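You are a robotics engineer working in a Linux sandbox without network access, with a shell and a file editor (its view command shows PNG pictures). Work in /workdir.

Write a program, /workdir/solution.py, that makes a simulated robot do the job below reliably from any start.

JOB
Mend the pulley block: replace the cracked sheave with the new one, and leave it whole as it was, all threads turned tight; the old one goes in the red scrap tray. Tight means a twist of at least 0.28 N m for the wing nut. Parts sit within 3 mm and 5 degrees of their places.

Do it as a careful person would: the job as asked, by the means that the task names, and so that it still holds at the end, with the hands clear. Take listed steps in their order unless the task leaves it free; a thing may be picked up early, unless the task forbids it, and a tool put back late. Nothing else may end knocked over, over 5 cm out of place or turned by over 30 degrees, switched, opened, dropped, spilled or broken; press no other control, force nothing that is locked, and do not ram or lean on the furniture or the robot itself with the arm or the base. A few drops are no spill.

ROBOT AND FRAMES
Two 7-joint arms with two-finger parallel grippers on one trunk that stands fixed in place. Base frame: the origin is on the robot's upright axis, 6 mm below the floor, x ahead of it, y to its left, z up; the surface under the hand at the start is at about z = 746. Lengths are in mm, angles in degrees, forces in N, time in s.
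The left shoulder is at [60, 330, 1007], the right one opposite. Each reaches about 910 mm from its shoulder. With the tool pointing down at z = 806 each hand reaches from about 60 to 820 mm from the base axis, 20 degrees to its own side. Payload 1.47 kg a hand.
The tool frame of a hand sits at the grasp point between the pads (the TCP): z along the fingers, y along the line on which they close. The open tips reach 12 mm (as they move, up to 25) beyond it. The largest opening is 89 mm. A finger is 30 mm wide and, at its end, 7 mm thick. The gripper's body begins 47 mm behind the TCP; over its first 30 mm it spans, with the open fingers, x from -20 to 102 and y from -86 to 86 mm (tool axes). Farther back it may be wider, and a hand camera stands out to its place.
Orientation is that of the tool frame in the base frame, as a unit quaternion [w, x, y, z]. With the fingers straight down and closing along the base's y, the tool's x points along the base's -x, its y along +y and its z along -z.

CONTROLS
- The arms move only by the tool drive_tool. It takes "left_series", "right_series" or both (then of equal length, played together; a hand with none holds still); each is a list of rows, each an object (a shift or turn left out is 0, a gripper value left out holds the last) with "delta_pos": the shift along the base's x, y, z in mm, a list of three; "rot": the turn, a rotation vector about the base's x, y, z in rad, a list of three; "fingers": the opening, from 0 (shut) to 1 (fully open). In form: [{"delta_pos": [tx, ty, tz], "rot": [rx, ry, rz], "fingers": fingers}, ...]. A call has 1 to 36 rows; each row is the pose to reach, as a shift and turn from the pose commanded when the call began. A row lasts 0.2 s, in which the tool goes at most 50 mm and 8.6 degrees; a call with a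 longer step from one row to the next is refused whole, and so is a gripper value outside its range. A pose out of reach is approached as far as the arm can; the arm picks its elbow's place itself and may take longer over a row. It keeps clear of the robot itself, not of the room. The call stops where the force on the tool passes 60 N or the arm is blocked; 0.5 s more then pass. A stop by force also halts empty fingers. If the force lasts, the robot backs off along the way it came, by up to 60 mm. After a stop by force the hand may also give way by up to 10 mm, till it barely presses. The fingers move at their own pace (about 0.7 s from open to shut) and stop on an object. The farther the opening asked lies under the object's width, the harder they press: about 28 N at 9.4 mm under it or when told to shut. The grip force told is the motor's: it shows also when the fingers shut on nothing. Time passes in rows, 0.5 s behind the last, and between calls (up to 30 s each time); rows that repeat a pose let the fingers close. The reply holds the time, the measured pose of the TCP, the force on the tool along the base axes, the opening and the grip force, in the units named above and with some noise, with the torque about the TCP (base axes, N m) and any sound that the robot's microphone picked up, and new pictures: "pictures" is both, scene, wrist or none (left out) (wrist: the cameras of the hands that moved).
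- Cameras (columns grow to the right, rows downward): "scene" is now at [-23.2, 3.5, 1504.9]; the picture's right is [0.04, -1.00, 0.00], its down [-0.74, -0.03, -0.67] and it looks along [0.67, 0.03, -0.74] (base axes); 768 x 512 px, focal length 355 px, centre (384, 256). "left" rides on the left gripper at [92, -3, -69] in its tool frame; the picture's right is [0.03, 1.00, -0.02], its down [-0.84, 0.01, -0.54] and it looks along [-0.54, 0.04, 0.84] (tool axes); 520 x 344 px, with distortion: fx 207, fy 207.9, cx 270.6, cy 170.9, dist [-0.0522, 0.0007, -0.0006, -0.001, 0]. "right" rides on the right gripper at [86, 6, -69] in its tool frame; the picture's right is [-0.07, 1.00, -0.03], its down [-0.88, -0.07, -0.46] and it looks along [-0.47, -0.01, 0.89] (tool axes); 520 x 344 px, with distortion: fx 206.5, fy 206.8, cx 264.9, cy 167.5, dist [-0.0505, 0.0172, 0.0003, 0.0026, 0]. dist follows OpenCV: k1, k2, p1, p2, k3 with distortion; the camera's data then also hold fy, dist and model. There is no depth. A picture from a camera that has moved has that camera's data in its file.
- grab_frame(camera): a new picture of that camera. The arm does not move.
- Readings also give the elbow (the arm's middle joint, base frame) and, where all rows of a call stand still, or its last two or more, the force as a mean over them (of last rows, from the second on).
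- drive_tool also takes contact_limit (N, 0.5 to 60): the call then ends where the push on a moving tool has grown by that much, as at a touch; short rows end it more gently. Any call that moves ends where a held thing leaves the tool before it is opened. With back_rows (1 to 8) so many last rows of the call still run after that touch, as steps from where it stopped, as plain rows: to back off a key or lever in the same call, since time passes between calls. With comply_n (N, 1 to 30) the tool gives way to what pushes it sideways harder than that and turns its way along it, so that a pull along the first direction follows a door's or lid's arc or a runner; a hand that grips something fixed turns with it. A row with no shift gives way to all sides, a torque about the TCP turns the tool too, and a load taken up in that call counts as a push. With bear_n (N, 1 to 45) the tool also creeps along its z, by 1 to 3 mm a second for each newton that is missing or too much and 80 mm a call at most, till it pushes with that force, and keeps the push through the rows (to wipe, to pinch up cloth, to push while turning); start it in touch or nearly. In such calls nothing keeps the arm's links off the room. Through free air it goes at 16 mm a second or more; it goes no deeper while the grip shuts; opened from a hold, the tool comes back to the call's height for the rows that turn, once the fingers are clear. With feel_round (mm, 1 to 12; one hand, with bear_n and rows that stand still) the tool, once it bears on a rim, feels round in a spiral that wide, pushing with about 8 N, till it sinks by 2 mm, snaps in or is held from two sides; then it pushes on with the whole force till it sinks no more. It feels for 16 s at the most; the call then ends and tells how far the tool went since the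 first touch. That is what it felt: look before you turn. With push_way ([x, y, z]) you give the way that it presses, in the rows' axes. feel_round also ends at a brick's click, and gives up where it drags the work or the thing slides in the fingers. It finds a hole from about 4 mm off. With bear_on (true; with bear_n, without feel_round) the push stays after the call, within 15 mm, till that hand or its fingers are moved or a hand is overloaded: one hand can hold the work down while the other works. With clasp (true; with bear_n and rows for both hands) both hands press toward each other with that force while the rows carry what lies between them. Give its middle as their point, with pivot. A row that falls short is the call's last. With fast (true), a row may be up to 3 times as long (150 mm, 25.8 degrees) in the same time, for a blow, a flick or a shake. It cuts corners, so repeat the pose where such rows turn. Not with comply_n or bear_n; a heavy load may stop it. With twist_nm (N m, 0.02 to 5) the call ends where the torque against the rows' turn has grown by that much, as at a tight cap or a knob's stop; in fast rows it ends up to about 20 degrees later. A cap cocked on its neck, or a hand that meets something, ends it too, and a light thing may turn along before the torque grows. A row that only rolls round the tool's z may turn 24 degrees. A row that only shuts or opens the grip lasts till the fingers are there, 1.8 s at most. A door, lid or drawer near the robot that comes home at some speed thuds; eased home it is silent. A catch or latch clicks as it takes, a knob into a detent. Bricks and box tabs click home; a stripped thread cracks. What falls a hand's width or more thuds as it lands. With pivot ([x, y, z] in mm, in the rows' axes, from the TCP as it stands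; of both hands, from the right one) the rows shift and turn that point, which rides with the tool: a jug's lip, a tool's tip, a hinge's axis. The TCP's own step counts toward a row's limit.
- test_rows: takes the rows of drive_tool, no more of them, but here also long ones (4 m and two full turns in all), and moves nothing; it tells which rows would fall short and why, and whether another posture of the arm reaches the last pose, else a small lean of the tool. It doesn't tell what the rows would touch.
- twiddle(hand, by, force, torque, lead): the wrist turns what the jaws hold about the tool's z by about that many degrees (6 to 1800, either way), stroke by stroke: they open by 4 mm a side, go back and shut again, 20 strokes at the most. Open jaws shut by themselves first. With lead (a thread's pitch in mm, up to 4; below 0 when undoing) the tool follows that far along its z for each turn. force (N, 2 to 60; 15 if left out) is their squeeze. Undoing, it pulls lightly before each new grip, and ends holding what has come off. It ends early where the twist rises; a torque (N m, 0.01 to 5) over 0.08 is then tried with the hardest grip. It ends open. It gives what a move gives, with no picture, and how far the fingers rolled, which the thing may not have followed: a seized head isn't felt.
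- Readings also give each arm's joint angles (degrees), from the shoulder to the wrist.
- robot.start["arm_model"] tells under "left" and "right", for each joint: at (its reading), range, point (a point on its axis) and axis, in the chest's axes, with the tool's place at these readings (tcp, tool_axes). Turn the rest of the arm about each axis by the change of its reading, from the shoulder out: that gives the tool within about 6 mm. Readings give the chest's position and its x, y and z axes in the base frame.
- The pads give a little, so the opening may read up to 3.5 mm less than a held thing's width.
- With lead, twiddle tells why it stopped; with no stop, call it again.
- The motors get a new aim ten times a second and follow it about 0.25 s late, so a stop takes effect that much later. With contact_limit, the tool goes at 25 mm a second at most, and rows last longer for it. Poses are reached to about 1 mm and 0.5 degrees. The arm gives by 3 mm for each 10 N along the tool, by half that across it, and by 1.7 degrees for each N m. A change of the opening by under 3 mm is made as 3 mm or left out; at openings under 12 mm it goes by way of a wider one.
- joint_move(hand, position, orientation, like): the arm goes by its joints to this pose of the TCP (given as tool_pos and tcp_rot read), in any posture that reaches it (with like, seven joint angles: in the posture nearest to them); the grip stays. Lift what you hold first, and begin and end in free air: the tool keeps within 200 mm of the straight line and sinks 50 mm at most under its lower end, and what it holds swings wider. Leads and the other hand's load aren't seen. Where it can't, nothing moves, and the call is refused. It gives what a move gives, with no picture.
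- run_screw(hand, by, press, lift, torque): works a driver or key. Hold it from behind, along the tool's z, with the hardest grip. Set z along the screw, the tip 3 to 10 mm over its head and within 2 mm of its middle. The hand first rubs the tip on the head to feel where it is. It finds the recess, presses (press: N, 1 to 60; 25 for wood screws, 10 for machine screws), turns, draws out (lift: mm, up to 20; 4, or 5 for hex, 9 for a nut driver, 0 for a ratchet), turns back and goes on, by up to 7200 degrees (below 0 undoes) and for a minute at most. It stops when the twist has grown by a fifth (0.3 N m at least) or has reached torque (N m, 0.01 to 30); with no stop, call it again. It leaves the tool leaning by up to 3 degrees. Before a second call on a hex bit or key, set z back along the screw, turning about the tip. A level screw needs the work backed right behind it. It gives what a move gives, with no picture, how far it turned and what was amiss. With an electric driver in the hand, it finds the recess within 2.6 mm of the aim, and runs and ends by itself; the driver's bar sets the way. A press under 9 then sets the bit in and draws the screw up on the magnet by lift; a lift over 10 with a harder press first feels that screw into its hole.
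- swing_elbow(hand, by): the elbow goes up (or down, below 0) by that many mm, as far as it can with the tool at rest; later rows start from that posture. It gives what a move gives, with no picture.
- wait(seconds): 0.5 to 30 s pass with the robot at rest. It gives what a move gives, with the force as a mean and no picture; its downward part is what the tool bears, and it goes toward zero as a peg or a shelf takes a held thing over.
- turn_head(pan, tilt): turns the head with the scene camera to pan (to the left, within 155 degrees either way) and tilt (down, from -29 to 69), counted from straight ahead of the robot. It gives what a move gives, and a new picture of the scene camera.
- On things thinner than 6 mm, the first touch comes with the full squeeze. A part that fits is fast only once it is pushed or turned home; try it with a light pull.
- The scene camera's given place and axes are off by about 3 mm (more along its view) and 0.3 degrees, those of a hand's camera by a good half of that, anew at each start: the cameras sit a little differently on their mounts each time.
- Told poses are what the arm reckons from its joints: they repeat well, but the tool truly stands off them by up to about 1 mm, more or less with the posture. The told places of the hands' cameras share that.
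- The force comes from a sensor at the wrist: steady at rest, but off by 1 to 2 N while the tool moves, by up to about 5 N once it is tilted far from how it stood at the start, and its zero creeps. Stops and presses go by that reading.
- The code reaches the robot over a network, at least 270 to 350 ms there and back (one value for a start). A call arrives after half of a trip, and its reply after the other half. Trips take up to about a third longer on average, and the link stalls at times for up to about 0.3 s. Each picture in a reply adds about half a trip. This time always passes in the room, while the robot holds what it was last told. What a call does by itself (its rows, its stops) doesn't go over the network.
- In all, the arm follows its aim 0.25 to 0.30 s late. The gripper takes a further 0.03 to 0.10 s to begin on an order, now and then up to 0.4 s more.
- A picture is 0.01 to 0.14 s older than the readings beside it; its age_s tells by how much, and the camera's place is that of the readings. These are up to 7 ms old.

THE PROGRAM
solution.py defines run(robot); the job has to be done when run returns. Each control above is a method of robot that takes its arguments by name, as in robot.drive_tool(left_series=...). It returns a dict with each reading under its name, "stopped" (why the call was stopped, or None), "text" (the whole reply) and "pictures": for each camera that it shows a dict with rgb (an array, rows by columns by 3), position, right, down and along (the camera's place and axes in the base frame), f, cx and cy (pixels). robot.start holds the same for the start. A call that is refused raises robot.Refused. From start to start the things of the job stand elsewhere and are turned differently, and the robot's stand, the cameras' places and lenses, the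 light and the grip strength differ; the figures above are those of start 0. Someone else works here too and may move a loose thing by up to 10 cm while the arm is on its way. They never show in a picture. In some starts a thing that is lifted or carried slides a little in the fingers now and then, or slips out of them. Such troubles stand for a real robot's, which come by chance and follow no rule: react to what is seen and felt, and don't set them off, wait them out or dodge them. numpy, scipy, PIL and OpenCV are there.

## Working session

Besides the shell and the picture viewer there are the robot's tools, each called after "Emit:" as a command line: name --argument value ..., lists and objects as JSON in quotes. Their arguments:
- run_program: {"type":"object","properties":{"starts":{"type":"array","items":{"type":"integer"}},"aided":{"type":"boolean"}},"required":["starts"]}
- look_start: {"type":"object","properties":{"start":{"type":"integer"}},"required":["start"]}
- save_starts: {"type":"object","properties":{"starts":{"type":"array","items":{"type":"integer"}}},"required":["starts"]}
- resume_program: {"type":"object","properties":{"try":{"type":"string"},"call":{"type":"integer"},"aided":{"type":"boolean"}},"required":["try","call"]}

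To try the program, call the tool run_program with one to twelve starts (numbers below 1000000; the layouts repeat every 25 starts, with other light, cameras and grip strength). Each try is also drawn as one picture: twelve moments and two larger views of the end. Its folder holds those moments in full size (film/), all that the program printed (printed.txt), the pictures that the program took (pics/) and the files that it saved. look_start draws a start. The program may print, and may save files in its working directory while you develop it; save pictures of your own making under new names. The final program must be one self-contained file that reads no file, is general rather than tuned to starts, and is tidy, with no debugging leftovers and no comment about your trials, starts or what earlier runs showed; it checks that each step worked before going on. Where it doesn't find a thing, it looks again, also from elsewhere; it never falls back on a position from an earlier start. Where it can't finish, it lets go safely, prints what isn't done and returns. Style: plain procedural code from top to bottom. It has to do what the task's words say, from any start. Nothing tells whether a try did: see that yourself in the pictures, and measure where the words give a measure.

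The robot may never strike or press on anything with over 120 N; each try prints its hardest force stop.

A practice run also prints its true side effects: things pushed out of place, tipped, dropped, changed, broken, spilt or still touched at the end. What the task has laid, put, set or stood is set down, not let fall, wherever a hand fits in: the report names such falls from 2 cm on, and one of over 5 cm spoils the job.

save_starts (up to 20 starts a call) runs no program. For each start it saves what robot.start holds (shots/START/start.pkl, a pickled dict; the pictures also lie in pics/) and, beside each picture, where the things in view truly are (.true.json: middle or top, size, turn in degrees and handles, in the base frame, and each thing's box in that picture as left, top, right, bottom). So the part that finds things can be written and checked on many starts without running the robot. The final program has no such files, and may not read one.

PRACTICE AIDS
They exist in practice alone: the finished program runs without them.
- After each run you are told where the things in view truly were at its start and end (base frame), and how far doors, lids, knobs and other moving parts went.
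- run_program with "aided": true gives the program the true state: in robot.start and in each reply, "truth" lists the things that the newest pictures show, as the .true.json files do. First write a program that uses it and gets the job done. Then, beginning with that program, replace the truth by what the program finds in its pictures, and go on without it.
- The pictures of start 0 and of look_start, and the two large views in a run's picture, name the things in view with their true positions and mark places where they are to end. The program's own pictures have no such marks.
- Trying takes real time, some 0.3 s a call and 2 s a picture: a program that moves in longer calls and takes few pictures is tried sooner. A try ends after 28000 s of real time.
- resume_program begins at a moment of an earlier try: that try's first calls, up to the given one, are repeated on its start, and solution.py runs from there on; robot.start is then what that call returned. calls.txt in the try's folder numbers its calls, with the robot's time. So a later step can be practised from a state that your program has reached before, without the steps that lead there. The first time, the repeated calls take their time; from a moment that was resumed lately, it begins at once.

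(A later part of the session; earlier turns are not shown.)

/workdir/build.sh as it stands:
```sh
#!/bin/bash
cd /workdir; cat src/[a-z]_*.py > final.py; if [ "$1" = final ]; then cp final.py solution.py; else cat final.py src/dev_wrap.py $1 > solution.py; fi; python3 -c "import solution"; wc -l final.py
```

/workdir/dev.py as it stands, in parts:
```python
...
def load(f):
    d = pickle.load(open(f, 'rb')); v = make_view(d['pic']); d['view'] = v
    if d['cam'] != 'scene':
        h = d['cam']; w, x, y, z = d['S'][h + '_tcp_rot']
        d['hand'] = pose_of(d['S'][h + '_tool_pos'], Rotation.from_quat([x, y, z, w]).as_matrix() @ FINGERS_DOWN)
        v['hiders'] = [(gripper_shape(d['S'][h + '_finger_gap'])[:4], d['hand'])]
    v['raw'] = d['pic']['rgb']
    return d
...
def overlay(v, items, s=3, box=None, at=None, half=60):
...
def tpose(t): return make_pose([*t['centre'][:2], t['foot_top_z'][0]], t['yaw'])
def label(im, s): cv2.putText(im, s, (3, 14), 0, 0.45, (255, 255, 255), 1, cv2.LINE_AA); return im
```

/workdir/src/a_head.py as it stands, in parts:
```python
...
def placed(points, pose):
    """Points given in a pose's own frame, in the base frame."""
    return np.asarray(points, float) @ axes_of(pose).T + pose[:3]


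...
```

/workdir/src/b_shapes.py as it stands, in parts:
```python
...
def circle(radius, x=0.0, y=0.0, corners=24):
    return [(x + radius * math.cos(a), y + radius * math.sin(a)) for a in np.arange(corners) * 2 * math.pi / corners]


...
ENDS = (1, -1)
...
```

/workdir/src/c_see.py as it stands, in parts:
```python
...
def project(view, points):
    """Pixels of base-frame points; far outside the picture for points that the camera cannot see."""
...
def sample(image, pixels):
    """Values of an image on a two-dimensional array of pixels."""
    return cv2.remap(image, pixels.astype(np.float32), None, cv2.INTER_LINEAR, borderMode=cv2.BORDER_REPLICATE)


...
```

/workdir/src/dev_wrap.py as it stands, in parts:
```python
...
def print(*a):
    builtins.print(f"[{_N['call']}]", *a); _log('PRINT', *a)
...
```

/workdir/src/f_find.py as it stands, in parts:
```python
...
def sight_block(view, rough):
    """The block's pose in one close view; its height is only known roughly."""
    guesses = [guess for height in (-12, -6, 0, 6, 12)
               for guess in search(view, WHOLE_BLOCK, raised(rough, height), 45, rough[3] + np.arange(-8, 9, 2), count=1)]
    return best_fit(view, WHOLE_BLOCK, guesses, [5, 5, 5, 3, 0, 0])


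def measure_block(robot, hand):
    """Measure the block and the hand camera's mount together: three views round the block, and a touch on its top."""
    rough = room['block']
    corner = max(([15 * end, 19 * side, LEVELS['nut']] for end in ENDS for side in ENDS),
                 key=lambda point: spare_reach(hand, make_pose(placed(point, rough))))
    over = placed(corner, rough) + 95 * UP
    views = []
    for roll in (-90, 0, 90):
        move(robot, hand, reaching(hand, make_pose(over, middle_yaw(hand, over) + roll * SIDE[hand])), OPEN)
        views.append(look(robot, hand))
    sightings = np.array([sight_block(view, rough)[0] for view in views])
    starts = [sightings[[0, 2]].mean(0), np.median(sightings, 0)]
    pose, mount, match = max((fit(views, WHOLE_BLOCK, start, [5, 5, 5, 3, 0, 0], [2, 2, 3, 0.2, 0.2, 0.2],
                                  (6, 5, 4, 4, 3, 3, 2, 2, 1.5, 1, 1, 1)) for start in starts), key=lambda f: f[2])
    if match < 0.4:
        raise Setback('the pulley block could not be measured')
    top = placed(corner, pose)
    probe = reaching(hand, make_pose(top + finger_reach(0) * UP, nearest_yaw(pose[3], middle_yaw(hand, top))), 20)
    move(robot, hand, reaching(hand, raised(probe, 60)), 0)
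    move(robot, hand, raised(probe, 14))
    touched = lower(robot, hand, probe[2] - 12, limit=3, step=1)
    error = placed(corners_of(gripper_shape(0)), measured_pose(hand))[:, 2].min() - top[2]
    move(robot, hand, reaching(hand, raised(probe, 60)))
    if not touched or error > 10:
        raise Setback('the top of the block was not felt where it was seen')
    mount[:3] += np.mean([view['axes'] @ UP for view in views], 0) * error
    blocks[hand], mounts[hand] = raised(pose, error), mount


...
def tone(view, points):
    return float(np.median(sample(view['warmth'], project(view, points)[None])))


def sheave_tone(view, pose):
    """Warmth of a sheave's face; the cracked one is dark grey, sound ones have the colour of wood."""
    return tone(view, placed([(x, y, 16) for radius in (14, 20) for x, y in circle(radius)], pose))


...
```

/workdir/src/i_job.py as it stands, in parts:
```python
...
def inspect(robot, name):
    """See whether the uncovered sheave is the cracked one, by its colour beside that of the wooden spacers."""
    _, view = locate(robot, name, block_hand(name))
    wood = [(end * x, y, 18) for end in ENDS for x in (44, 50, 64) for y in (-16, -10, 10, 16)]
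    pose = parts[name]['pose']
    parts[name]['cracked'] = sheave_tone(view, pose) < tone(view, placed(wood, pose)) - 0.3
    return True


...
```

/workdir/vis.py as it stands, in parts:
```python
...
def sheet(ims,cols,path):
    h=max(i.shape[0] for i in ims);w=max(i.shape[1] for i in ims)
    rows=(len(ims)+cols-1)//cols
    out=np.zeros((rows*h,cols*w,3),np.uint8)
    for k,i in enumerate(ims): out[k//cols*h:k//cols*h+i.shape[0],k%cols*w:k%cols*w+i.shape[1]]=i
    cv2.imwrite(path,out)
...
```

```bash
cd /workdir && cat > /tmp/t1.py <<'E'
exec(open('/workdir/dev.py').read())
ims=[]
for s in (0,1,8,12,16,22,24):
    for f,nm in ((glob.glob(f'runs/010_start{s}/*_sheave_hover.pkl'),'sheave'),(glob.glob(f'runs/010_start{s}/*_cracked_hover.pkl'),'cracked sheave')):
        if not f: continue
        d=load(sorted(f)[0]); v=d['view']
        t=[x for x in d['truth'] if x['name']==nm]
        if not t: print([x['name'] for x in d['truth']]); continue
        p=tpose(t[0]); 
        blk=[x for x in d['truth'] if 'cheek' in x['name'] and 'hook' in x['name']] or [x for x in d['truth'] if 'jig' in x['name']]
        p[3]=blk[0]['yaw']
        a=placed([(x, y, 16) for radius in (14, 20) for x, y in circle(radius)], p)
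        w=placed([(end * x, y, 18) for end in ENDS for x in (44, 50, 64) for y in (-16, -10, 10, 16)],p)
        ca,cw=(np.median(sample(v['rgb'],project(v,q)[None])[0],0) for q in (a,w))
        print(s,nm,ca,cw,np.log(ca/cw), round(sheave_tone(v,p),2), round(tone(v,w),2))
        ims.append(label(overlay(v,[],2,at=p[:3]+[0,0,16],half=70),f'{s} {nm}'))
cv2.imwrite('mine/sheaves.png',sheet(ims,4) if False else np.vstack([np.hstack((ims+[ims[0]*0]*4)[i:i+4]) for i in range(0,len(ims),4)]))
E
python3 /tmp/t1.py
```

```text
0 sheave [119.67  70.32  15.94] [134.02  88.19  48.88] [-0.11 -0.23 -1.12] 0.82 0.56
0 cracked sheave [46.82 36.42 23.25] [135.63  88.78  44.87] [-1.06 -0.89 -0.66] 0.37 0.58
1 sheave [87.83 53.65 20.58] [140.42 102.52  66.  ] [-0.47 -0.65 -1.17] 0.73 0.46
1 cracked sheave [45.59 34.91 24.78] [136.04  99.34  64.1 ] [-1.09 -1.05 -0.95] 0.36 0.46
12 sheave [193.16 132.02  94.08] [180.25 118.38  59.31] [0.07 0.11 0.46] 0.48 0.61
12 cracked sheave [65.65 52.77 47.51] [157.78 104.91  55.42] [-0.88 -0.69 -0.15] 0.21 0.59
16 sheave [79.21 38.35  6.14] [130.13  98.96  59.19] [-0.5  -0.95 -2.27] 0.97 0.44
16 cracked sheave [36.41 30.1  18.73] [126.6   93.64  54.69] [-1.25 -1.13 -1.07] 0.34 0.46
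22 sheave [110.12  62.69  32.71] [126.08  86.07  53.37] [-0.14 -0.32 -0.49] 0.72 0.5
22 cracked sheave [42.02 31.88 24.24] [127.27  86.71  55.33] [-1.11 -1.   -0.83] 0.3 0.5
24 sheave [116.92  77.99  47.25] [109.82  86.61  47.75] [ 0.06 -0.1  -0.01] 0.54 0.4
24 cracked sheave [30.32 25.86 19.59] [100.44  80.49  44.33] [-1.2  -1.14 -0.82] 0.21 0.39
```

View /workdir/mine/sheaves.png

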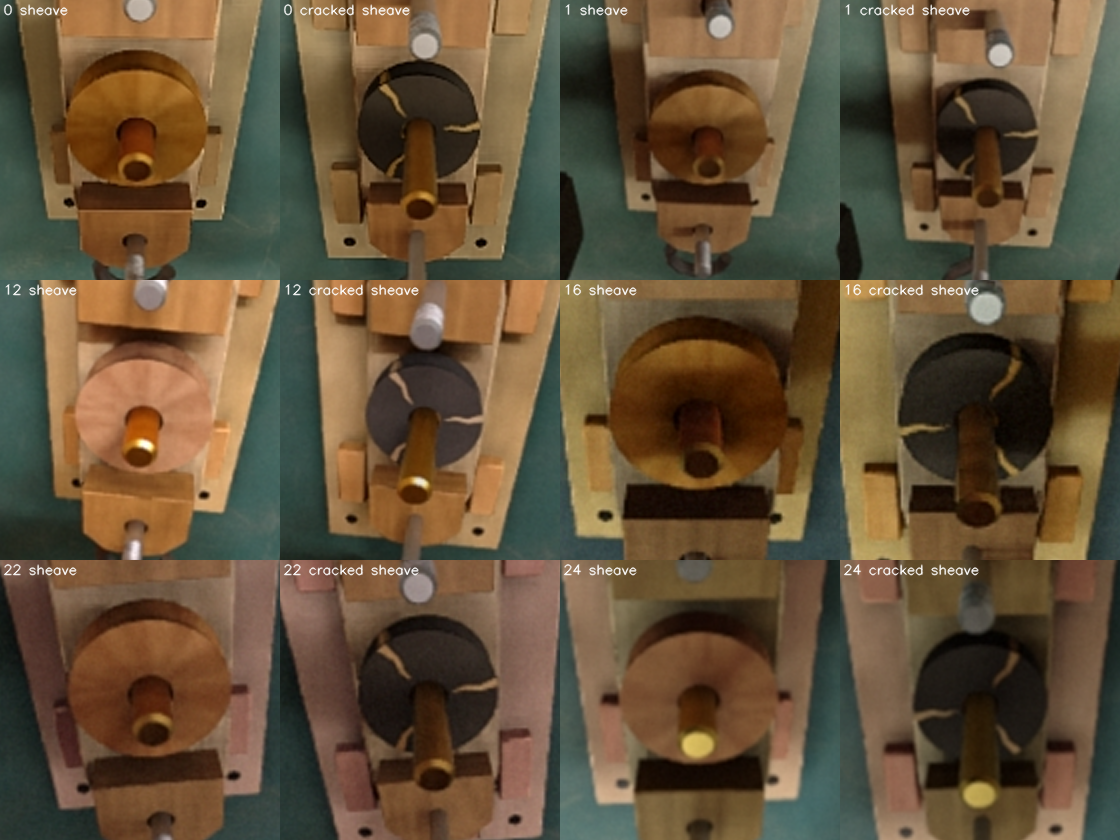

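```bash
cd /workdir && python3 - <<'E'
import re
def sub(f,a,b):
    s=open(f).read(); assert s.count(a)==1,(f,a,s.count(a)); open(f,'w').write(s.replace(a,b))
sub('src/f_find.py','''    sightings = np.array([sight_block(view, rough)[0] for view in views])
    starts = [sightings[[0, 2]].mean(0), np.median(sightings, 0)]
''','''    sightings = [pose for pose, merit in (sight_block(view, rough) for view in views) if merit > 0.3] or [rough]
    starts = sightings + [np.mean(sightings, 0)]
''')
sub('src/f_find.py','''    return float(np.median(sample(view['warmth'], project(view, points)[None])))


def sheave_tone(view, pose):
    """Warmth of a sheave's face; the cracked one is dark grey, sound ones have the colour of wood."""
    return tone(view, placed([(x, y, 16) for radius in (14, 20) for x, y in circle(radius)], pose))
''','''    """How bright and warm the colour is at these points."""
    return float(np.median(sample(view['warmth'] + np.log(view['rgb'][..., 0] + 1), project(view, points)[None])))


def sheave_tone(view, pose):
    """Tone of a sheave's face; the cracked one is dark grey, and sound ones are brass."""
    return tone(view, placed([(x, y, 16) for radius in (14, 20) for x, y in circle(radius)], pose))
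''')
sub('src/i_job.py','pose)) - 0.3','pose)) - 0.7')
E
cat > sub.py <<'E'
def sub(f,a,b):
    f='/workdir/src/'+f if '/' not in f else f
    s=open(f).read(); assert s.count(a)==1,(f,a,s.count(a)); open(f,'w').write(s.replace(a,b))
E
./build.sh
```

```text
1186 final.py
```

Emit:
run_program --starts '[0,12,1,8]' --aided true

```text
start 0: the program ran to its end; ended at 801 s after 306 calls; force stops 0; side effects: none; picture: runs/011_start0/film.png
truly, at the start (base frame, mm): new sheave middle [571.0, -285.0, 754.0], turned 85.0 degrees; middle cheek middle [664.0, 27.0, 804.0], turned -87.0 degrees; sheave middle [664.0, 27.0, 808.0], turned -87.0 degrees; top cheek middle [664.0, 27.0, 825.0], turned -87.0 degrees; wing nut middle [661.0, 84.0, 844.0], turned -87.0 degrees; wing nut middle [666.0, -30.0, 844.0], turned -87.0 degrees; cracked sheave middle [664.0, 27.0, 780.0], turned -87.0 degrees; red scrap tray inside top [667.0, 396.0, 749.0], turned -97.0 degrees
truly, at the end (base frame, mm): new sheave middle [571.0, -285.0, 754.0], turned 85.0 degrees; middle cheek middle [400.0, 60.0, 760.0], turned -87.0 degrees; sheave middle [441.0, 219.0, 754.0], turned -99.0 degrees; top cheek middle [481.0, -141.0, 753.0], turned -88.0 degrees; wing nut middle [520.0, 20.0, 758.0], turned 46.0 degrees; wing nut middle [519.0, 120.0, 758.0], turned 138.0 degrees; cracked sheave middle [668.0, 397.0, 758.0], turned -10.0 degrees; red scrap tray inside top [667.0, 396.0, 749.0], turned -97.0 degrees; red scrap tray middle [667.0, 396.0, 761.0], turned -97.0 degrees
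[160] lower sheave to the tray: it slipped out of the fingers
[179] lower sheave to the tray: it came down on something else
[194] lower sheave to the tray: it came down on something else
[209] lower sheave to the tray: it came down on something else
[225] lower sheave to the tray: it came down on something else
[240] lower sheave to the tray: it came down on something else
[255] lower sheave to the tray: it came down on something else
[270] lower sheave to the tray: it came down on something else
[286] lower sheave to the tray: it came down on something else
[301] lower sheave to the tray: it came down on something else
[301] The block is not mended; gave up on: lower sheave to the tray. hook-end nut: table, tail-end nut: table, lower sheave: hand, middle cheek: table, upper sheave: table, top cheek: table, new sheave: table

start 12: the program ran to its end; ended at 1035 s after 394 calls; force stops 0; side effects: none; picture: runs/011_start12/film.png
truly, at the start (base frame, mm): new sheave middle [641.0, -318.0, 757.0], turned 176.0 degrees; middle cheek middle [681.0, 26.0, 807.0], turned -86.0 degrees; sheave middle [681.0, 26.0, 811.0], turned -86.0 degrees; top cheek middle [681.0, 26.0, 828.0], turned -86.0 degrees; wing nut middle [677.0, 83.0, 847.0], turned -86.0 degrees; wing nut middle [685.0, -31.0, 847.0], turned -86.0 degrees; cracked sheave middle [681.0, 26.0, 783.0], turned -86.0 degrees; red scrap tray inside top [858.0, 265.0, 753.0], turned -105.0 degrees; hook cheek middle [678.0, 64.0, 804.0], turned -86.0 degrees
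truly, at the end (base frame, mm): new sheave middle [680.0, 25.0, 783.0], turned 178.0 degrees; middle cheek middle [681.0, 26.0, 807.0], turned -87.0 degrees; sheave middle [680.0, 26.0, 811.0], turned -84.0 degrees; top cheek middle [681.0, 26.0, 828.0], turned -87.0 degrees; wing nut middle [540.0, 20.0, 761.0], turned 46.0 degrees; wing nut middle [541.0, 119.0, 761.0], turned 137.0 degrees; cracked sheave middle [854.0, 265.0, 761.0], turned -10.0 degrees; red scrap tray inside top [858.0, 265.0, 753.0], turned -105.0 degrees
[245] tail-end nut to the block: it did not settle on its stud
[261] tail-end nut to the block: it did not settle on its stud
[277] tail-end nut to the block: it did not settle on its stud
[293] tail-end nut to the block: it did not settle on its stud
[309] tail-end nut to the block: it did not settle on its stud
[325] tail-end nut to the block: it did not settle on its stud
[341] tail-end nut to the block: it did not settle on its stud
[357] tail-end nut to the block: it did not settle on its stud
[373] tail-end nut to the block: it did not settle on its stud
[389] tail-end nut to the block: it did not settle on its stud
[389] The block is not mended; gave up on: tail-end nut to the block. hook-end nut: table, tail-end nut: hand, lower sheave: tray, middle cheek: block, upper sheave: block, top cheek: block, new sheave: block

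start 1: the program ran to its end; ended at 657 s after 248 calls; force stops 0; side effects: block body tipped; block body was pushed out of place; block nut1 is still touched; picture: runs/011_start1/film.png
truly, at the start (base frame, mm): new sheave middle [611.0, -74.0, 755.0], turned 33.0 degrees; middle cheek middle [712.0, 80.0, 805.0], turned -81.0 degrees; sheave middle [712.0, 80.0, 809.0], turned -81.0 degrees; top cheek middle [712.0, 80.0, 826.0], turned -81.0 degrees; wing nut middle [703.0, 137.0, 845.0], turned -81.0 degrees; wing nut middle [721.0, 24.0, 845.0], turned -81.0 degrees; cracked sheave middle [712.0, 80.0, 781.0], turned -81.0 degrees; red scrap tray inside top [676.0, 379.0, 751.0], turned -55.0 degrees
truly, at the end (base frame, mm): new sheave middle [572.0, 253.0, 776.0], turned 134.0 degrees; middle cheek middle [554.0, 233.0, 776.0], turned -47.0 degrees; sheave middle [550.0, 231.0, 776.0], turned -46.0 degrees; top cheek middle [538.0, 218.0, 776.0], turned -47.0 degrees; wing nut middle [580.0, 61.0, 759.0], turned 51.0 degrees; wing nut middle [561.0, 162.0, 777.0], turned 175.0 degrees; cracked sheave middle [674.0, 379.0, 759.0], turned -140.0 degrees; red scrap tray inside top [676.0, 379.0, 751.0], turned -55.0 degrees; hook cheek middle [531.0, 266.0, 776.0], turned -46.0 degrees; red scrap tray middle [676.0, 379.0, 762.0], turned -55.0 degrees; leaflet middle [985.0, 258.0, 880.0], turned -79.0 degrees
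[214] tail-end nut to the block: it did not settle on its stud
[230] tail-end nut to the block: the left arm fell short
[232] tail-end nut to the block: it came down on something else
[234] tail-end nut to the block: it came down on something else
[236] tail-end nut to the block: it came down on something else
[238] tail-end nut to the block: it came down on something else
[240] tail-end nut to the block: it came down on something else
[242] tail-end nut to the block: it came down on something else
[244] tail-end nut to the block: it came down on something else
[246] tail-end nut to the block: it came down on something else
[246] The block is not mended; gave up on: tail-end nut to the block. hook-end nut: table, tail-end nut: hand, lower sheave: tray, middle cheek: block, upper sheave: block, top cheek: block, new sheave: block
[248] The hands could not be drawn clear: it came down on something else

start 8: the program ran to its end; ended at 543 s after 223 calls; force stops 0; side effects: none; picture: runs/011_start8/film.png
truly, at the start (base frame, mm): new sheave middle [759.0, -238.0, 744.0], turned 20.0 degrees; middle cheek middle [690.0, -109.0, 794.0], turned -94.0 degrees; sheave middle [690.0, -109.0, 798.0], turned -94.0 degrees; top cheek middle [690.0, -109.0, 815.0], turned -94.0 degrees; wing nut middle [694.0, -52.0, 834.0], turned -94.0 degrees; wing nut middle [685.0, -165.0, 834.0], turned -94.0 degrees; cracked sheave middle [690.0, -109.0, 770.0], turned -94.0 degrees; red scrap tray inside top [767.0, 153.0, 740.0], turned -104.0 degrees; hook cheek middle [693.0, -70.0, 791.0], turned -94.0 degrees
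truly, at the end (base frame, mm): new sheave middle [689.0, -107.0, 770.0], turned 135.0 degrees; middle cheek middle [689.0, -107.0, 794.0], turned -94.0 degrees; sheave middle [689.0, -107.0, 798.0], turned -109.0 degrees; top cheek middle [561.0, 100.0, 743.0], turned -95.0 degrees; wing nut middle [561.0, -60.0, 748.0], turned -45.0 degrees; wing nut middle [541.0, -160.0, 748.0], turned 127.0 degrees; cracked sheave middle [770.0, 156.0, 748.0], turned -53.0 degrees; red scrap tray inside top [767.0, 153.0, 740.0], turned -104.0 degrees
[205] top cheek to the block: the right arm fell short
[207] top cheek to the block: the right arm fell short
[209] top cheek to the block: the right arm fell short
[211] top cheek to the block: the right arm fell short
[213] top cheek to the block: the right arm fell short
[215] top cheek to the block: the right arm fell short
[217] top cheek to the block: the right arm fell short
[218] top cheek to the block: the right arm fell short
[220] top cheek to the block: the right arm fell short
[222] top cheek to the block: the right arm fell short
[222] The block is not mended; gave up on: top cheek to the block. hook-end nut: table, tail-end nut: table, lower sheave: tray, middle cheek: block, upper sheave: block, top cheek: table, new sheave: block
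```

```bash
cd /workdir && sed -n 1,45p runs/011_start12/log.txt | cut -c1-200; echo ...; grep -n -A32 'BRING tail-end nut block' runs/011_start12/log.txt | cut -c1-260
```

```text
1 l move<go_home<survey n13 [339.7 480.4 999.2 89.8 0.1 -0.1] g88.7/0 F[-0.1 -0.1 0.1] Tz0.00
2 r move<go_home<survey n13 [339.6 -481.0 1000.0 -90.1 0.4 0.1] g88.7/0 F[0.1 -0.1 0.0] Tz0.01
3 PIC scene find_block<survey<<lambda>
   ROUGH 686.2 29.5 742.0 -85.8 0.0 0.0
4 r move<measure_block<measure_block n14 [668.4 12.2 923.2 -38.6 0.0 0.0] g88.7/0 F[-0.1 -0.1 0.6] Tz0.00
5 PIC right look<measure_block<measure_block<survey
6 r move<measure_block<measure_block n4 [668.3 13.1 922.4 -128.9 -0.1 -0.0] g88.7/0 F[0.0 0.0 0.3] Tz0.01
7 PIC right look<measure_block<measure_block<survey
8 r move<measure_block<measure_block n4 [668.1 12.6 922.2 -218.8 -0.0 -0.1] g88.7/0 F[-0.1 -0.2 0.0] Tz0.01
9 PIC right look<measure_block<measure_block<survey
10 r move<measure_block<measure_block n18 [663.2 10.5 918.8 -85.7 0.0 0.0] g0.0/22 F[0.2 -0.2 0.3] Tz0.01
11 r move<measure_block<measure_block n2 [662.3 11.0 872.7 -85.7 -0.0 0.2] g0.0/22 F[-0.1 -0.5 -0.2] Tz0.01
12 r move<lower<measure_block n26 [662.5 10.6 858.9 -85.9 -0.0 0.2] g0.0/22 F[0.0 -0.3 0.7] Tz0.00 stopped in row 17 (right hand): TOUCH
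13 r move<measure_block<measure_block n2 [663.2 10.2 918.3 -85.9 -0.0 0.2] g0.0/22 F[0.1 -0.4 0.4] Tz0.01
   BLOCK right 680.82 27.02 748.60 -85.88 0.00 0.00 | 1.35 -0.27 -1.29 0.15 -0.03 0.01
14 r move<go_home<survey n14 [340.9 -479.5 1000.2 -89.9 0.2 -0.1] g88.7/0 F[0.1 -0.3 0.3] Tz0.01
   ROUGH 680.8 27.0 748.6 -85.9 0.0 0.0
15 l move<measure_block<measure_block n13 [661.1 40.9 928.9 42.1 0.1 -0.1] g88.7/0 F[0.1 0.3 0.2] Tz-0.01
16 PIC left look<measure_block<measure_block<survey
17 l move<measure_block<measure_block n4 [660.3 40.3 929.3 132.4 0.2 0.1] g88.7/0 F[-0.3 0.9 -0.1] Tz0.00
18 PIC left look<measure_block<measure_block<survey
19 l move<measure_block<measure_block n4 [660.5 40.2 929.5 222.5 -0.1 -0.0] g88.7/0 F[0.6 0.3 -0.2] Tz-0.01
20 PIC left look<measure_block<measure_block<survey
21 l move<measure_block<measure_block n18 [661.7 40.1 921.1 93.3 0.3 -0.2] g0.0/23 F[0.1 -0.1 -0.3] Tz0.00
22 l move<measure_block<measure_block n2 [660.8 38.9 875.1 93.4 0.3 -0.2] g0.0/22 F[-0.4 0.5 0.2] Tz0.00
23 l move<lower<measure_block n26 [661.3 39.2 859.5 93.4 0.3 -0.2] g0.0/23 F[0.0 0.3 0.9] Tz0.00 stopped in row 18 (left hand): TOUCH
24 l move<measure_block<measure_block n2 [662.0 40.0 921.9 93.9 0.0 0.0] g0.0/23 F[0.2 0.0 0.1] Tz-0.01
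   BLOCK left 681.56 25.78 749.12 -86.34 0.00 0.00 | -1.06 -0.07 3.09 0.07 0.08 0.03
   SPOT tray True table 0 [853.3 267.0 749.1 -105.8 0.0 0.0] 0.6s ('red scrap tray', [858.0, 265.0], 749.0, -105.0, 0)
   SPOT new sheave True table 0 [639.8 -313.1 749.1 0.0 0.0 0.0] 0.6s ('new sheave', [641.0, -318.0], 749.0, 176.0, 0)
== BRING hook-end nut table
25 l travel<locate n4 [677.9 83.1 909.0 93.9 -0.0 0.2] g88.7/0 F[0.2 0.3 0.3] Tz-0.01
26 PIC left look<locate
   SEAT hook-end nut -0.2 0.1 -0.5 0.0 0.0 0.0 0.6
   SPOT hook-end nut True block 0 [677.7 82.8 834.7 -86.3 0.0 0.0] 0.6s ('wing nut', [677.0, 83.0], 835.0, -86.0, 0)
27 l travel<straddle_nut<unscrew n2 [678.2 82.8 899.1 93.9 -0.0 0.2] g52.7/0 F[-0.1 0.2 0.2] Tz0.00
28 l move<straddle_nut<unscrew n1 [677.6 83.0 886.3 93.9 -0.0 0.2] g52.7/0 F[0.1 0.4 0.0] Tz-0.01
29 l move<lower<straddle_nut n4 [678.0 82.5 874.4 93.9 -0.0 0.2] g52.7/0 F[-0.3 0.0 -0.2] Tz0.00
30 l weigh<unscrew n4 [678.1 82.8 874.4 93.9 -0.0 0.2] g52.7/0 F[-0.2 0.1 -0.5] Tz0.00
31 l move<set_gap<unscrew n1 [678.1 82.8 874.4 93.9 -0.0 0.2] g7.9/0 F[-0.1 0.0 -0.3] Tz-0.01
32 l move<unscrew n6 [678.2 83.1 875.1 226.5 0.0 0.0] g8.5/0 F[-0.1 -0.1 -0.3] Tz-0.03
33 l regrip<unscrew n11 [677.9 82.8 874.6 46.5 0.0 0.0] g9.2/0 F[0.1 0.0 0.2] Tz0.00
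34 l move<unscrew n8 [678.1 83.2 874.9 226.4 -0.0 -0.3] g8.5/0 F[0.0 0.4 0.2] Tz-0.02
35 l regrip<unscrew n11 [678.2 82.9 875.5 46.2 -0.2 0.2] g8.5/0 F[0.1 0.6 -0.1] Tz-0.01
36 l move<unscrew n8 [677.8 82.6 875.9 226.5 0.2 -0.2] g8.8/1 F[0.2 0.8 -0.2] Tz-0.02
...
284:== BRING tail-end nut block
285-233 l travel<go_home<locate n31 [339.2 481.0 999.3 90.2 0.0 0.0] g88.7/0 F[0.3 0.4 -0.1] Tz0.01
286-234 r travel<locate n34 [541.3 120.6 837.6 -42.9 -0.1 -0.1] g88.7/0 F[0.7 -1.1 0.1] Tz0.00
287-235 PIC right look<locate
288-   SPOT tail-end nut True table 0 [541.5 120.5 748.6 -43.1 0.0 0.0] 0.3s ('wing nut', [542.0, 120.0], 749.0, 137.0, 0)
289-236 r travel<pick_up n2 [541.6 120.6 837.3 -43.0 -0.1 -0.1] g30.1/0 F[0.7 -0.6 0.3] Tz0.00
290-237 r move<lower<pick_up n10 [541.7 121.0 787.1 -43.0 -0.1 -0.1] g30.1/0 F[0.9 -0.7 0.5] Tz0.00
291-238 r move<set_gap<close_on n1 [541.7 121.1 787.4 -43.0 -0.1 -0.1] g4.0/27 F[0.8 -0.8 0.2] Tz0.01
292-239 r weigh<pick_up n4 [541.4 120.8 794.7 -43.0 -0.1 -0.1] g4.0/26 F[0.7 -1.0 -0.2] Tz0.00
293-240 r weigh<pick_up n7 [541.2 120.5 822.2 -43.0 -0.1 -0.1] g4.0/26 F[0.7 -0.9 -0.3] Tz0.00
294-241 r travel<start_nut n13 [684.4 -30.2 894.4 -42.5 -0.1 0.0] g4.0/26 F[1.0 -0.5 -0.1] Tz0.01
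295-242 r weigh<start_nut n4 [684.3 -30.0 894.6 -42.5 -0.1 0.0] g4.0/26 F[0.9 -0.6 -0.2] Tz0.01
296-243 r move<start_nut n1 [684.6 -30.1 891.9 -42.5 -0.1 0.0] g4.0/26 F[0.8 -0.7 -0.2] Tz0.00
297-244 r move<lower<start_nut n15 [684.8 -29.9 880.9 -42.5 -0.0 -0.1] g4.0/26 F[-1.4 -1.9 5.4] Tz0.01
298-245 r move<start_nut n3 [684.6 -28.7 887.1 -42.5 -0.1 0.0] g4.0/26 F[0.8 -0.7 -0.2] Tz0.00
299-PRINT tail-end nut to the block: it did not settle on its stud
300-246 r travel<park<free_hands n13 [540.5 121.4 823.6 -42.5 -0.1 0.0] g4.0/26 F[0.7 -0.8 0.0] Tz0.00
301-247 r move<lower<set_down n16 [540.5 121.2 787.4 -42.5 -0.1 0.0] g4.0/26 F[0.7 -0.6 0.3] Tz0.00 stopped in row 15 (right hand): TOUCH
302-248 r move<set_gap<set_down n1 [540.6 121.2 787.3 -42.5 -0.1 0.0] g16.0/0 F[0.6 -0.5 0.1] Tz0.00
303-249 r move<set_down<park n3 [540.2 120.8 831.7 -42.5 -0.1 0.0] g16.0/0 F[0.6 -0.7 -0.1] Tz-0.01
304-250 r travel<locate n2 [540.5 121.3 838.6 -42.5 -0.0 -0.1] g88.4/0 F[0.7 -0.8 0.1] Tz0.00
305-251 PIC right look<locate
306-   SPOT tail-end nut True table 0 [541.6 121.7 748.6 -43.0 0.0 0.0] 0.4s ('wing nut', [542.0, 121.0], 749.0, 137.0, 0)
307-252 r travel<pick_up n2 [540.7 121.4 838.2 -42.7 -0.1 -0.1] g29.5/0 F[0.7 -0.8 0.2] Tz0.00
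308-253 r move<lower<pick_up n10 [540.7 121.8 787.5 -42.7 -0.1 0.0] g29.5/0 F[0.8 -0.6 0.2] Tz0.00
309-254 r move<set_gap<close_on n1 [540.8 121.9 787.8 -42.7 -0.1 -0.1] g4.0/26 F[0.9 -0.6 0.4] Tz0.00
310-255 r weigh<pick_up n4 [541.4 121.7 795.5 -42.7 -0.1 -0.1] g4.0/26 F[0.6 -0.6 -0.2] Tz0.00
311-256 r weigh<pick_up n7 [541.3 121.3 822.5 -42.7 -0.1 -0.1] g4.0/26 F[0.9 -1.0 -0.2] Tz0.00
312-257 r travel<start_nut n13 [684.6 -30.4 894.3 -42.2 -0.1 0.0] g4.0/26 F[0.8 -0.8 -0.2] Tz0.00
313-258 r weigh<start_nut n4 [684.5 -30.2 894.9 -42.2 -0.1 0.0] g4.0/26 F[0.7 -0.9 0.0] Tz0.00
314-259 r move<start_nut n1 [684.6 -30.2 892.1 -42.2 -0.1 0.0] g4.0/26 F[0.7 -1.0 -0.1] Tz0.00
315-260 r move<lower<start_nut n15 [684.6 -30.4 881.5 -42.2 -0.0 -0.1] g4.0/26 F[-1.4 -1.9 5.5] Tz0.01
316-261 r move<start_nut n3 [685.9 -30.4 892.4 -42.3 0.0 -0.5] g4.0/26 F[1.1 -1.1 1.0] Tz0.00
```

```bash
cd /workdir && grep -A48 'BRING tail-end nut block' runs/011_start1/log.txt | cut -c1-300; echo; grep -A48 'BRING lower sheave' runs/011_start0/log.txt | cut -c1-260; echo;  grep -A14 'BRING top cheek block' runs/011_start8/log.txt | cut -c1-360
```

```text
== BRING tail-end nut block
203 l travel<locate n10 [560.1 157.8 837.5 42.6 0.1 -0.2] g88.7/0 F[-0.1 0.1 -0.3] Tz-0.01
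204 PIC left look<locate
   SPOT tail-end nut True table 0 [560.2 158.5 748.2 222.8 0.0 0.0] 0.4s ('wing nut', [560.0, 159.0], 747.0, 43.0, 0)
205 l travel<pick_up n2 [560.1 157.9 837.6 42.6 0.1 -0.2] g30.1/0 F[0.0 0.1 -0.2] Tz-0.01
206 l move<lower<pick_up n10 [559.3 157.8 787.1 42.6 -0.1 -0.1] g29.4/0 F[0.0 0.0 -0.1] Tz-0.01
207 l move<set_gap<close_on n1 [559.2 157.8 787.2 42.6 0.1 -0.2] g4.0/26 F[-0.1 0.1 -0.1] Tz-0.01
208 l weigh<pick_up n4 [559.8 157.9 795.1 42.6 0.1 -0.2] g4.0/25 F[-0.1 0.2 -0.5] Tz-0.01
209 l weigh<pick_up n7 [559.4 157.9 821.7 42.6 0.1 -0.2] g4.0/26 F[-0.3 -0.1 -0.8] Tz-0.01
210 l travel<start_nut n26 [719.2 24.0 893.9 222.9 -1.9 -3.9] g4.0/26 F[0.0 0.0 -0.8] Tz0.00
211 l weigh<start_nut n4 [719.2 23.6 894.4 222.9 -1.9 -3.9] g4.0/26 F[0.0 0.2 -0.7] Tz-0.01
212 l move<start_nut n1 [719.6 23.7 892.0 222.7 -1.9 -3.9] g4.0/26 F[0.1 0.2 -0.5] Tz-0.01
213 l move<lower<start_nut n15 [719.2 24.1 881.2 222.7 -2.0 -4.0] g4.3/26 F[0.7 1.3 4.4] Tz-0.02
214 l move<start_nut n3 [719.5 24.8 885.0 222.9 -1.9 -3.9] g4.0/27 F[-0.4 0.2 -0.5] Tz-0.01
PRINT tail-end nut to the block: it did not settle on its stud
215 l travel<park<free_hands n13 [560.1 159.6 822.3 223.1 0.0 0.0] g4.0/26 F[-0.1 0.2 -0.6] Tz-0.01
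216 l move<lower<set_down n16 [559.8 159.8 787.1 223.1 0.0 0.0] g4.0/26 F[-0.4 0.1 0.3] Tz-0.01 stopped in row 14 (left hand): TOUCH
217 l move<set_gap<set_down n1 [559.8 159.8 787.1 223.1 0.0 0.0] g16.1/0 F[-0.1 0.1 0.0] Tz-0.01
218 l move<set_down<park n3 [559.5 159.7 832.5 223.1 -0.1 -0.1] g16.1/0 F[-0.2 0.3 -0.4] Tz-0.02
219 l travel<locate n25 [559.5 159.6 837.6 42.9 -0.1 -0.0] g88.7/0 F[-0.2 0.1 -0.1] Tz-0.01
220 PIC left look<locate
   SPOT tail-end nut True table 0 [558.5 158.9 748.2 402.7 0.0 0.0] 0.4s ('wing nut', [558.0, 160.0], 747.0, -137.0, 0)
221 l travel<pick_up n2 [558.1 158.7 837.4 42.7 -0.1 -0.0] g29.4/0 F[-0.3 0.1 -0.2] Tz-0.01
222 l move<lower<pick_up n10 [558.7 159.2 787.3 42.8 -0.1 -0.0] g29.4/0 F[0.0 0.2 0.1] Tz-0.01
223 l move<set_gap<close_on n1 [558.3 158.4 786.9 42.7 -0.1 -0.0] g4.0/26 F[-0.1 0.0 -0.3] Tz-0.01
224 l weigh<pick_up n4 [558.5 158.5 795.1 42.7 -0.1 -0.0] g4.0/26 F[-0.2 0.3 -0.5] Tz-0.01
225 l weigh<pick_up n7 [558.9 159.1 822.5 42.7 -0.1 -0.0] g4.0/26 F[-0.1 0.2 -0.6] Tz-0.01
226 l travel<start_nut n26 [720.0 23.9 895.0 223.0 -2.0 -4.2] g4.0/26 F[-0.1 0.3 -0.4] Tz-0.01
227 l weigh<start_nut n4 [720.1 24.2 895.1 223.0 -2.0 -4.2] g4.0/25 F[-0.3 0.3 -0.4] Tz-0.01
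228 l move<start_nut n1 [720.2 23.8 892.2 222.9 -2.1 -4.4] g4.0/26 F[-0.1 0.2 -0.6] Tz-0.01
229 l move<lower<start_nut n15 [720.1 23.9 885.1 223.0 -2.0 -4.2] g4.0/26 F[-0.2 0.2 0.0] Tz-0.01 stopped in row 14 (left hand): TOUCH
230 l start_nut n3 [719.9 25.1 878.8 223.7 -2.0 -3.3] g4.3/26 F[-2.0 -1.9 8.1] Tz0.03 left hand out of reach, approached as far as the arm can: row 3 (row 3: the arm is stretched; short by 0.0 mm and 0.0 degrees) the left tool went since the first touch: [-0.7, 1.3, -6.3]
PRINT tail-end nut to the block: the left arm fell short
231 l travel<park<free_hands n13 [561.3 163.4 815.5 223.7 0.2 0.1] g4.0/26 F[0.1 -0.1 -3.2] Tz-0.05
232 l move<lower<set_down n16 [562.1 162.8 812.4 223.9 0.3 -0.2] g4.0/26 F[0.2 0.1 -1.7] Tz-0.06 stopped in row 4 (left hand): TOUCH
PRINT tail-end nut to the block: it came down on something else
233 l travel<park<free_hands n2 [560.1 160.4 822.5 223.8 0.2 0.4] g4.0/25 F[0.0 0.4 -3.7] Tz-0.04
234 l move<lower<set_down n16 [559.6 160.1 812.7 223.9 0.4 0.3] g4.0/26 F[-0.5 0.5 -2.3] Tz0.02 stopped in row 6 (left hand): TOUCH
PRINT tail-end nut to the block: it came down on something else
235 l travel<park<free_hands n2 [560.3 160.3 822.9 223.9 -0.1 -0.0] g4.0/26 F[-0.3 0.4 -3.3] Tz0.00
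236 l move<lower<set_down n16 [559.8 160.2 812.7 223.9 0.1 -0.3] g4.0/26 F[-0.6 0.7 -1.9] Tz0.01 stopped in row 6 (left hand): TOUCH
PRINT tail-end nut to the block: it came down on something else
237 l travel<park<free_hands n2 [559.7 160.1 822.4 223.8 -0.6 0.4] g4.0/26 F[-0.2 0.7 -3.8] Tz-0.04
238 l move<lower<set_down n16 [560.3 160.0 812.6 223.9 -0.3 0.1] g4.0/26 F[-0.4 1.0 -1.8] Tz0.00 stopped in row 6 (left hand): TOUCH
PRINT tail-end nut to the block: it came down on something else
239 l travel<park<free_hands n2 [559.8 160.3 822.8 223.8 -0.1 0.3] g4.0/26 F[-0.2 0.8 -3.0] Tz0.02
240 l move<lower<set_down n16 [560.1 160.6 812.5 223.9 0.2 0.1] g4.0/26 F[-0.3 0.6 -1.9] Tz-0.01 stopped in row 6 (left hand): TOUCH
PRINT tail-end nut to the block: it came down on something else
241 l travel<park<free_hands n2 [559.9 159.3 822.4 223.9 -0.4 0.2] g4.0/26 F[-0.1 0.3 -3.5] Tz-0.02

== BRING lower sheave tray
150 l travel<locate n15 [662.5 27.6 875.6 92.6 -0.0 0.3] g88.8/0 F[0.0 0.3 -0.5] Tz0.01
151 PIC left look<locate
   SEAT lower sheave -0.4 0.8 -0.1 0.0 0.0 0.0 0.75
   SPOT lower sheave True block 0 [663.1 27.6 771.3 -87.4 0.0 0.0] 0.0s ('cracked sheave', [663.0, 27.0], 772.0, -87.0, 0)
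152 l travel<pick_up n1 [662.5 27.5 875.6 92.6 -0.0 0.3] g68.0/0 F[0.0 0.0 -0.4] Tz0.00
153 l move<lower<pick_up n16 [662.8 27.3 796.2 92.6 -0.0 0.3] g68.0/0 F[-0.3 -0.3 -0.3] Tz0.01
154 l move<set_gap<close_on n1 [662.9 26.7 797.0 92.6 -0.0 0.2] g50.0/28 F[0.0 -0.2 -0.4] Tz0.00
155 l weigh<pick_up n4 [662.8 26.9 804.7 92.6 -0.0 0.2] g50.0/28 F[-0.1 -0.1 -0.7] Tz0.00
156 l weigh<pick_up n12 [662.9 27.0 876.0 92.6 -0.0 0.2] g50.0/28 F[-0.1 0.0 -0.7] Tz0.00
157 l travel<lay_in_tray n21 [669.6 406.4 844.5 169.9 -0.1 0.0] g50.0/28 F[0.0 -0.1 -0.7] Tz0.01
158 PIC left look<lay_in_tray
   SPOT tray True table 0 [667.1 395.9 745.5 -97.4 0.0 0.0] 0.4s ('red scrap tray', [667.0, 396.0], 746.0, -97.0, 0)
159 l travel<lay_in_tray n3 [667.7 395.9 814.5 169.9 -0.1 0.0] g50.0/28 F[-0.1 0.0 -0.5] Tz0.01
160 l move<lower<set_down n18 [667.7 397.0 797.6 169.9 -0.1 0.1] g11.1/3 F[0.0 0.0 -0.3] Tz0.00 stopped in row 6 (left hand): the held thing left the tool
PRINT lower sheave to the tray: it slipped out of the fingers
161 l move<set_gap<free_hands n1 [667.7 396.9 797.7 169.9 -0.1 0.0] g52.7/0 F[0.0 -0.1 -0.2] Tz0.00
162 l move<free_hands n8 [667.7 397.0 905.4 169.9 -0.1 0.0] g52.7/0 F[-0.3 0.0 -0.4] Tz0.00
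163 l travel<look_down<<genexpr> n12 [666.4 396.6 915.8 94.2 0.1 -0.2] g88.8/0 F[-0.1 0.1 -0.4] Tz0.01
164 PIC left look<look_down<<genexpr><hunt
   SEAT lower sheave 0.0 0.0 0.0 0.0 0.0 0.0 0.0
   SPOT lower sheave False lost 0 [666.8 396.7 745.5 -10.1 0.0 0.0] 0.3s ('cracked sheave', [668.0, 397.0], 750.0, -10.0, 0)
165 l travel<look_down<<genexpr> n19 [666.7 397.1 915.6 234.5 0.1 0.1] g88.8/0 F[0.0 -0.1 -0.2] Tz0.00
166 PIC left look<look_down<<genexpr><hunt
   SEAT lower sheave 0.0 0.0 0.0 0.0 0.0 0.0 0.0
   SPOT lower sheave False lost 0 [666.8 396.7 745.5 -10.1 0.0 0.0] 0.4s ('cracked sheave', [668.0, 397.0], 750.0, -10.0, 0)
167 l travel<go_home<hunt n21 [340.0 479.5 999.7 90.3 0.2 0.0] g88.8/0 F[0.3 -0.1 -0.4] Tz0.01
168 PIC scene look<hunt<locate
   SPOT lower sheave True table 0 [562.6 228.4 745.5 0.0 0.0 0.0] 0.6s ('sheave', [560.0, 220.0], 746.0, -87.0, 0)
169 l travel<locate n21 [562.9 228.1 820.5 70.0 -0.1 0.1] g88.8/0 F[0.1 0.0 -0.3] Tz0.00
170 PIC left look<locate
   SPOT lower sheave True table 0 [560.4 220.3 745.5 0.0 0.0 0.0] 0.4s ('sheave', [560.0, 220.0], 746.0, -87.0, 0)
171 l travel<pick_up n4 [560.1 220.5 820.6 90.0 -0.2 0.1] g67.6/0 F[0.2 0.0 -0.3] Tz0.00
172 l move<lower<pick_up n10 [560.2 220.2 770.7 89.8 -0.2 0.2] g67.6/0 F[0.1 -0.1 -0.3] Tz0.00
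173 l move<set_gap<close_on n1 [560.2 220.3 770.8 89.8 -0.2 0.1] g50.8/28 F[0.0 -0.2 -0.1] Tz0.01
174 l weigh<pick_up n4 [560.4 220.5 778.4 89.8 -0.2 0.1] g50.8/28 F[0.1 0.0 -0.7] Tz0.01
175 l weigh<pick_up n7 [560.2 220.2 805.6 89.8 -0.2 0.1] g50.8/27 F[0.1 0.0 -0.6] Tz0.00
176 l travel<lay_in_tray n12 [667.0 396.4 844.9 169.9 -0.1 0.1] g50.8/28 F[0.2 -0.1 -0.6] Tz0.00
177 PIC left look<lay_in_tray
   SPOT tray True table 0 [667.1 395.9 745.5 -97.7 0.0 0.0] 0.4s ('red scrap tray', [667.0, 396.0], 746.0, -97.0, 0)
178 l travel<lay_in_tray n3 [667.2 395.7 814.3 169.8 -0.1 0.1] g50.8/28 F[0.1 -0.1 -0.5] Tz0.00
179 l move<lower<set_down n18 [667.8 395.9 790.8 169.9 -0.0 -0.1] g50.8/28 F[0.1 -0.1 -0.1] Tz-0.01 stopped in row 11 (left hand): TOUCH
PRINT lower sheave to the tray: it came down on something else
180 l travel<park<free_hands n16 [439.5 219.8 805.8 169.9 0.0 0.0] g50.8/28 F[0.2 -0.1 -0.6] Tz0.00
181 l move<lower<set_down n16 [440.0 220.0 770.5 169.9 -0.0 -0.1] g50.4/28 F[-0.2 0.1 0.8] Tz0.01 stopped in row 14 (left hand): TOUCH
182 l move<set_gap<set_down n1 [438.8 219.9 770.7 169.9 -0.0 -0.1] g61.5/0 F[0.1 0.0 -0.3] Tz0.01
183 l move<set_down<park n3 [438.7 220.0 815.6 169.9 -0.0 -0.1] g61.5/0 F[0.0 -0.1 -0.3] Tz0.00
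184 l travel<locate n12 [439.2 219.4 820.6 90.2 0.1 -0.1] g88.4/0 F[0.1 0.0 -0.3] Tz0.00
185 PIC left look<locate

== BRING top cheek block
205 r travel<locate n14 [586.9 54.4 808.3 -94.7 0.2 -0.0] g88.8/0 F[0.0 -0.3 -0.4] Tz0.01 right hand out of reach, approached as far as the arm can: row 11 (row 11: joint 1 at its end (1 is at the shoulder); short by 16.0 mm and 0.0 degrees
PRINT top cheek to the block: the right arm fell short
206 r move<set_gap<free_hands n1 [587.2 54.1 808.4 -94.7 0.0 0.0] g88.8/0 F[0.2 -0.3 -0.4] Tz0.02
207 r move<free_hands n6 [589.2 52.1 830.2 -95.2 0.0 0.0] g88.8/0 F[-0.3 -0.2 -0.3] Tz0.01 right hand out of reach, approached as far as the arm can: row 2 (row 2: joint 1 at its end (1 is at the shoulder); short by 8.0 mm and 0.0 degrees)
PRINT top cheek to the block: the right arm fell short
208 r move<set_gap<free_hands n1 [589.2 52.1 830.1 -95.2 0.0 0.0] g88.8/0 F[-0.1 -0.4 -0.2] Tz0.01
209 r move<free_hands n5 [589.0 50.8 845.5 -95.7 0.2 -0.0] g88.8/0 F[0.4 -0.1 -0.3] Tz0.01 right hand out of reach, approached as far as the arm can: row 2 (row 2: joint 1 at its end (1 is at the shoulder); short by 11.0 mm and 0.0 degrees)
PRINT top cheek to the block: the right arm fell short
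210 r move<set_gap<free_hands n1 [588.9 50.8 845.2 -95.7 0.2 -0.0] g88.8/0 F[0.1 -0.5 -0.8] Tz0.01
211 r move<free_hands n4 [590.4 49.2 857.6 -95.7 0.2 -0.0] g88.8/0 F[0.0 -0.7 -0.7] Tz0.01 right hand out of reach, approached as far as the arm can: row 2 (row 2: joint 1 at its end (1 is at the shoulder); short by 12.0 mm and 0.0 degrees)
PRINT top cheek to the block: the right arm fell short
212 r move<set_gap<free_hands n1 [590.6 49.1 857.5 -95.7 0.2 -0.0] g88.8/0 F[-0.1 -0.4 -0.6] Tz0.01
213 r move<free_hands n3 [591.6 46.6 869.7 -96.2 0.3 -0.2] g88.8/0 F[-0.1 -0.5 -0.4] Tz0.02 right hand out of reach, approached as far as the arm can: row 2 (row 2: joint 1 at its end (1 is at the shoulder); short by 12.0 mm and 0.0 degrees)
PRINT top cheek to the block: the right arm fell short
```

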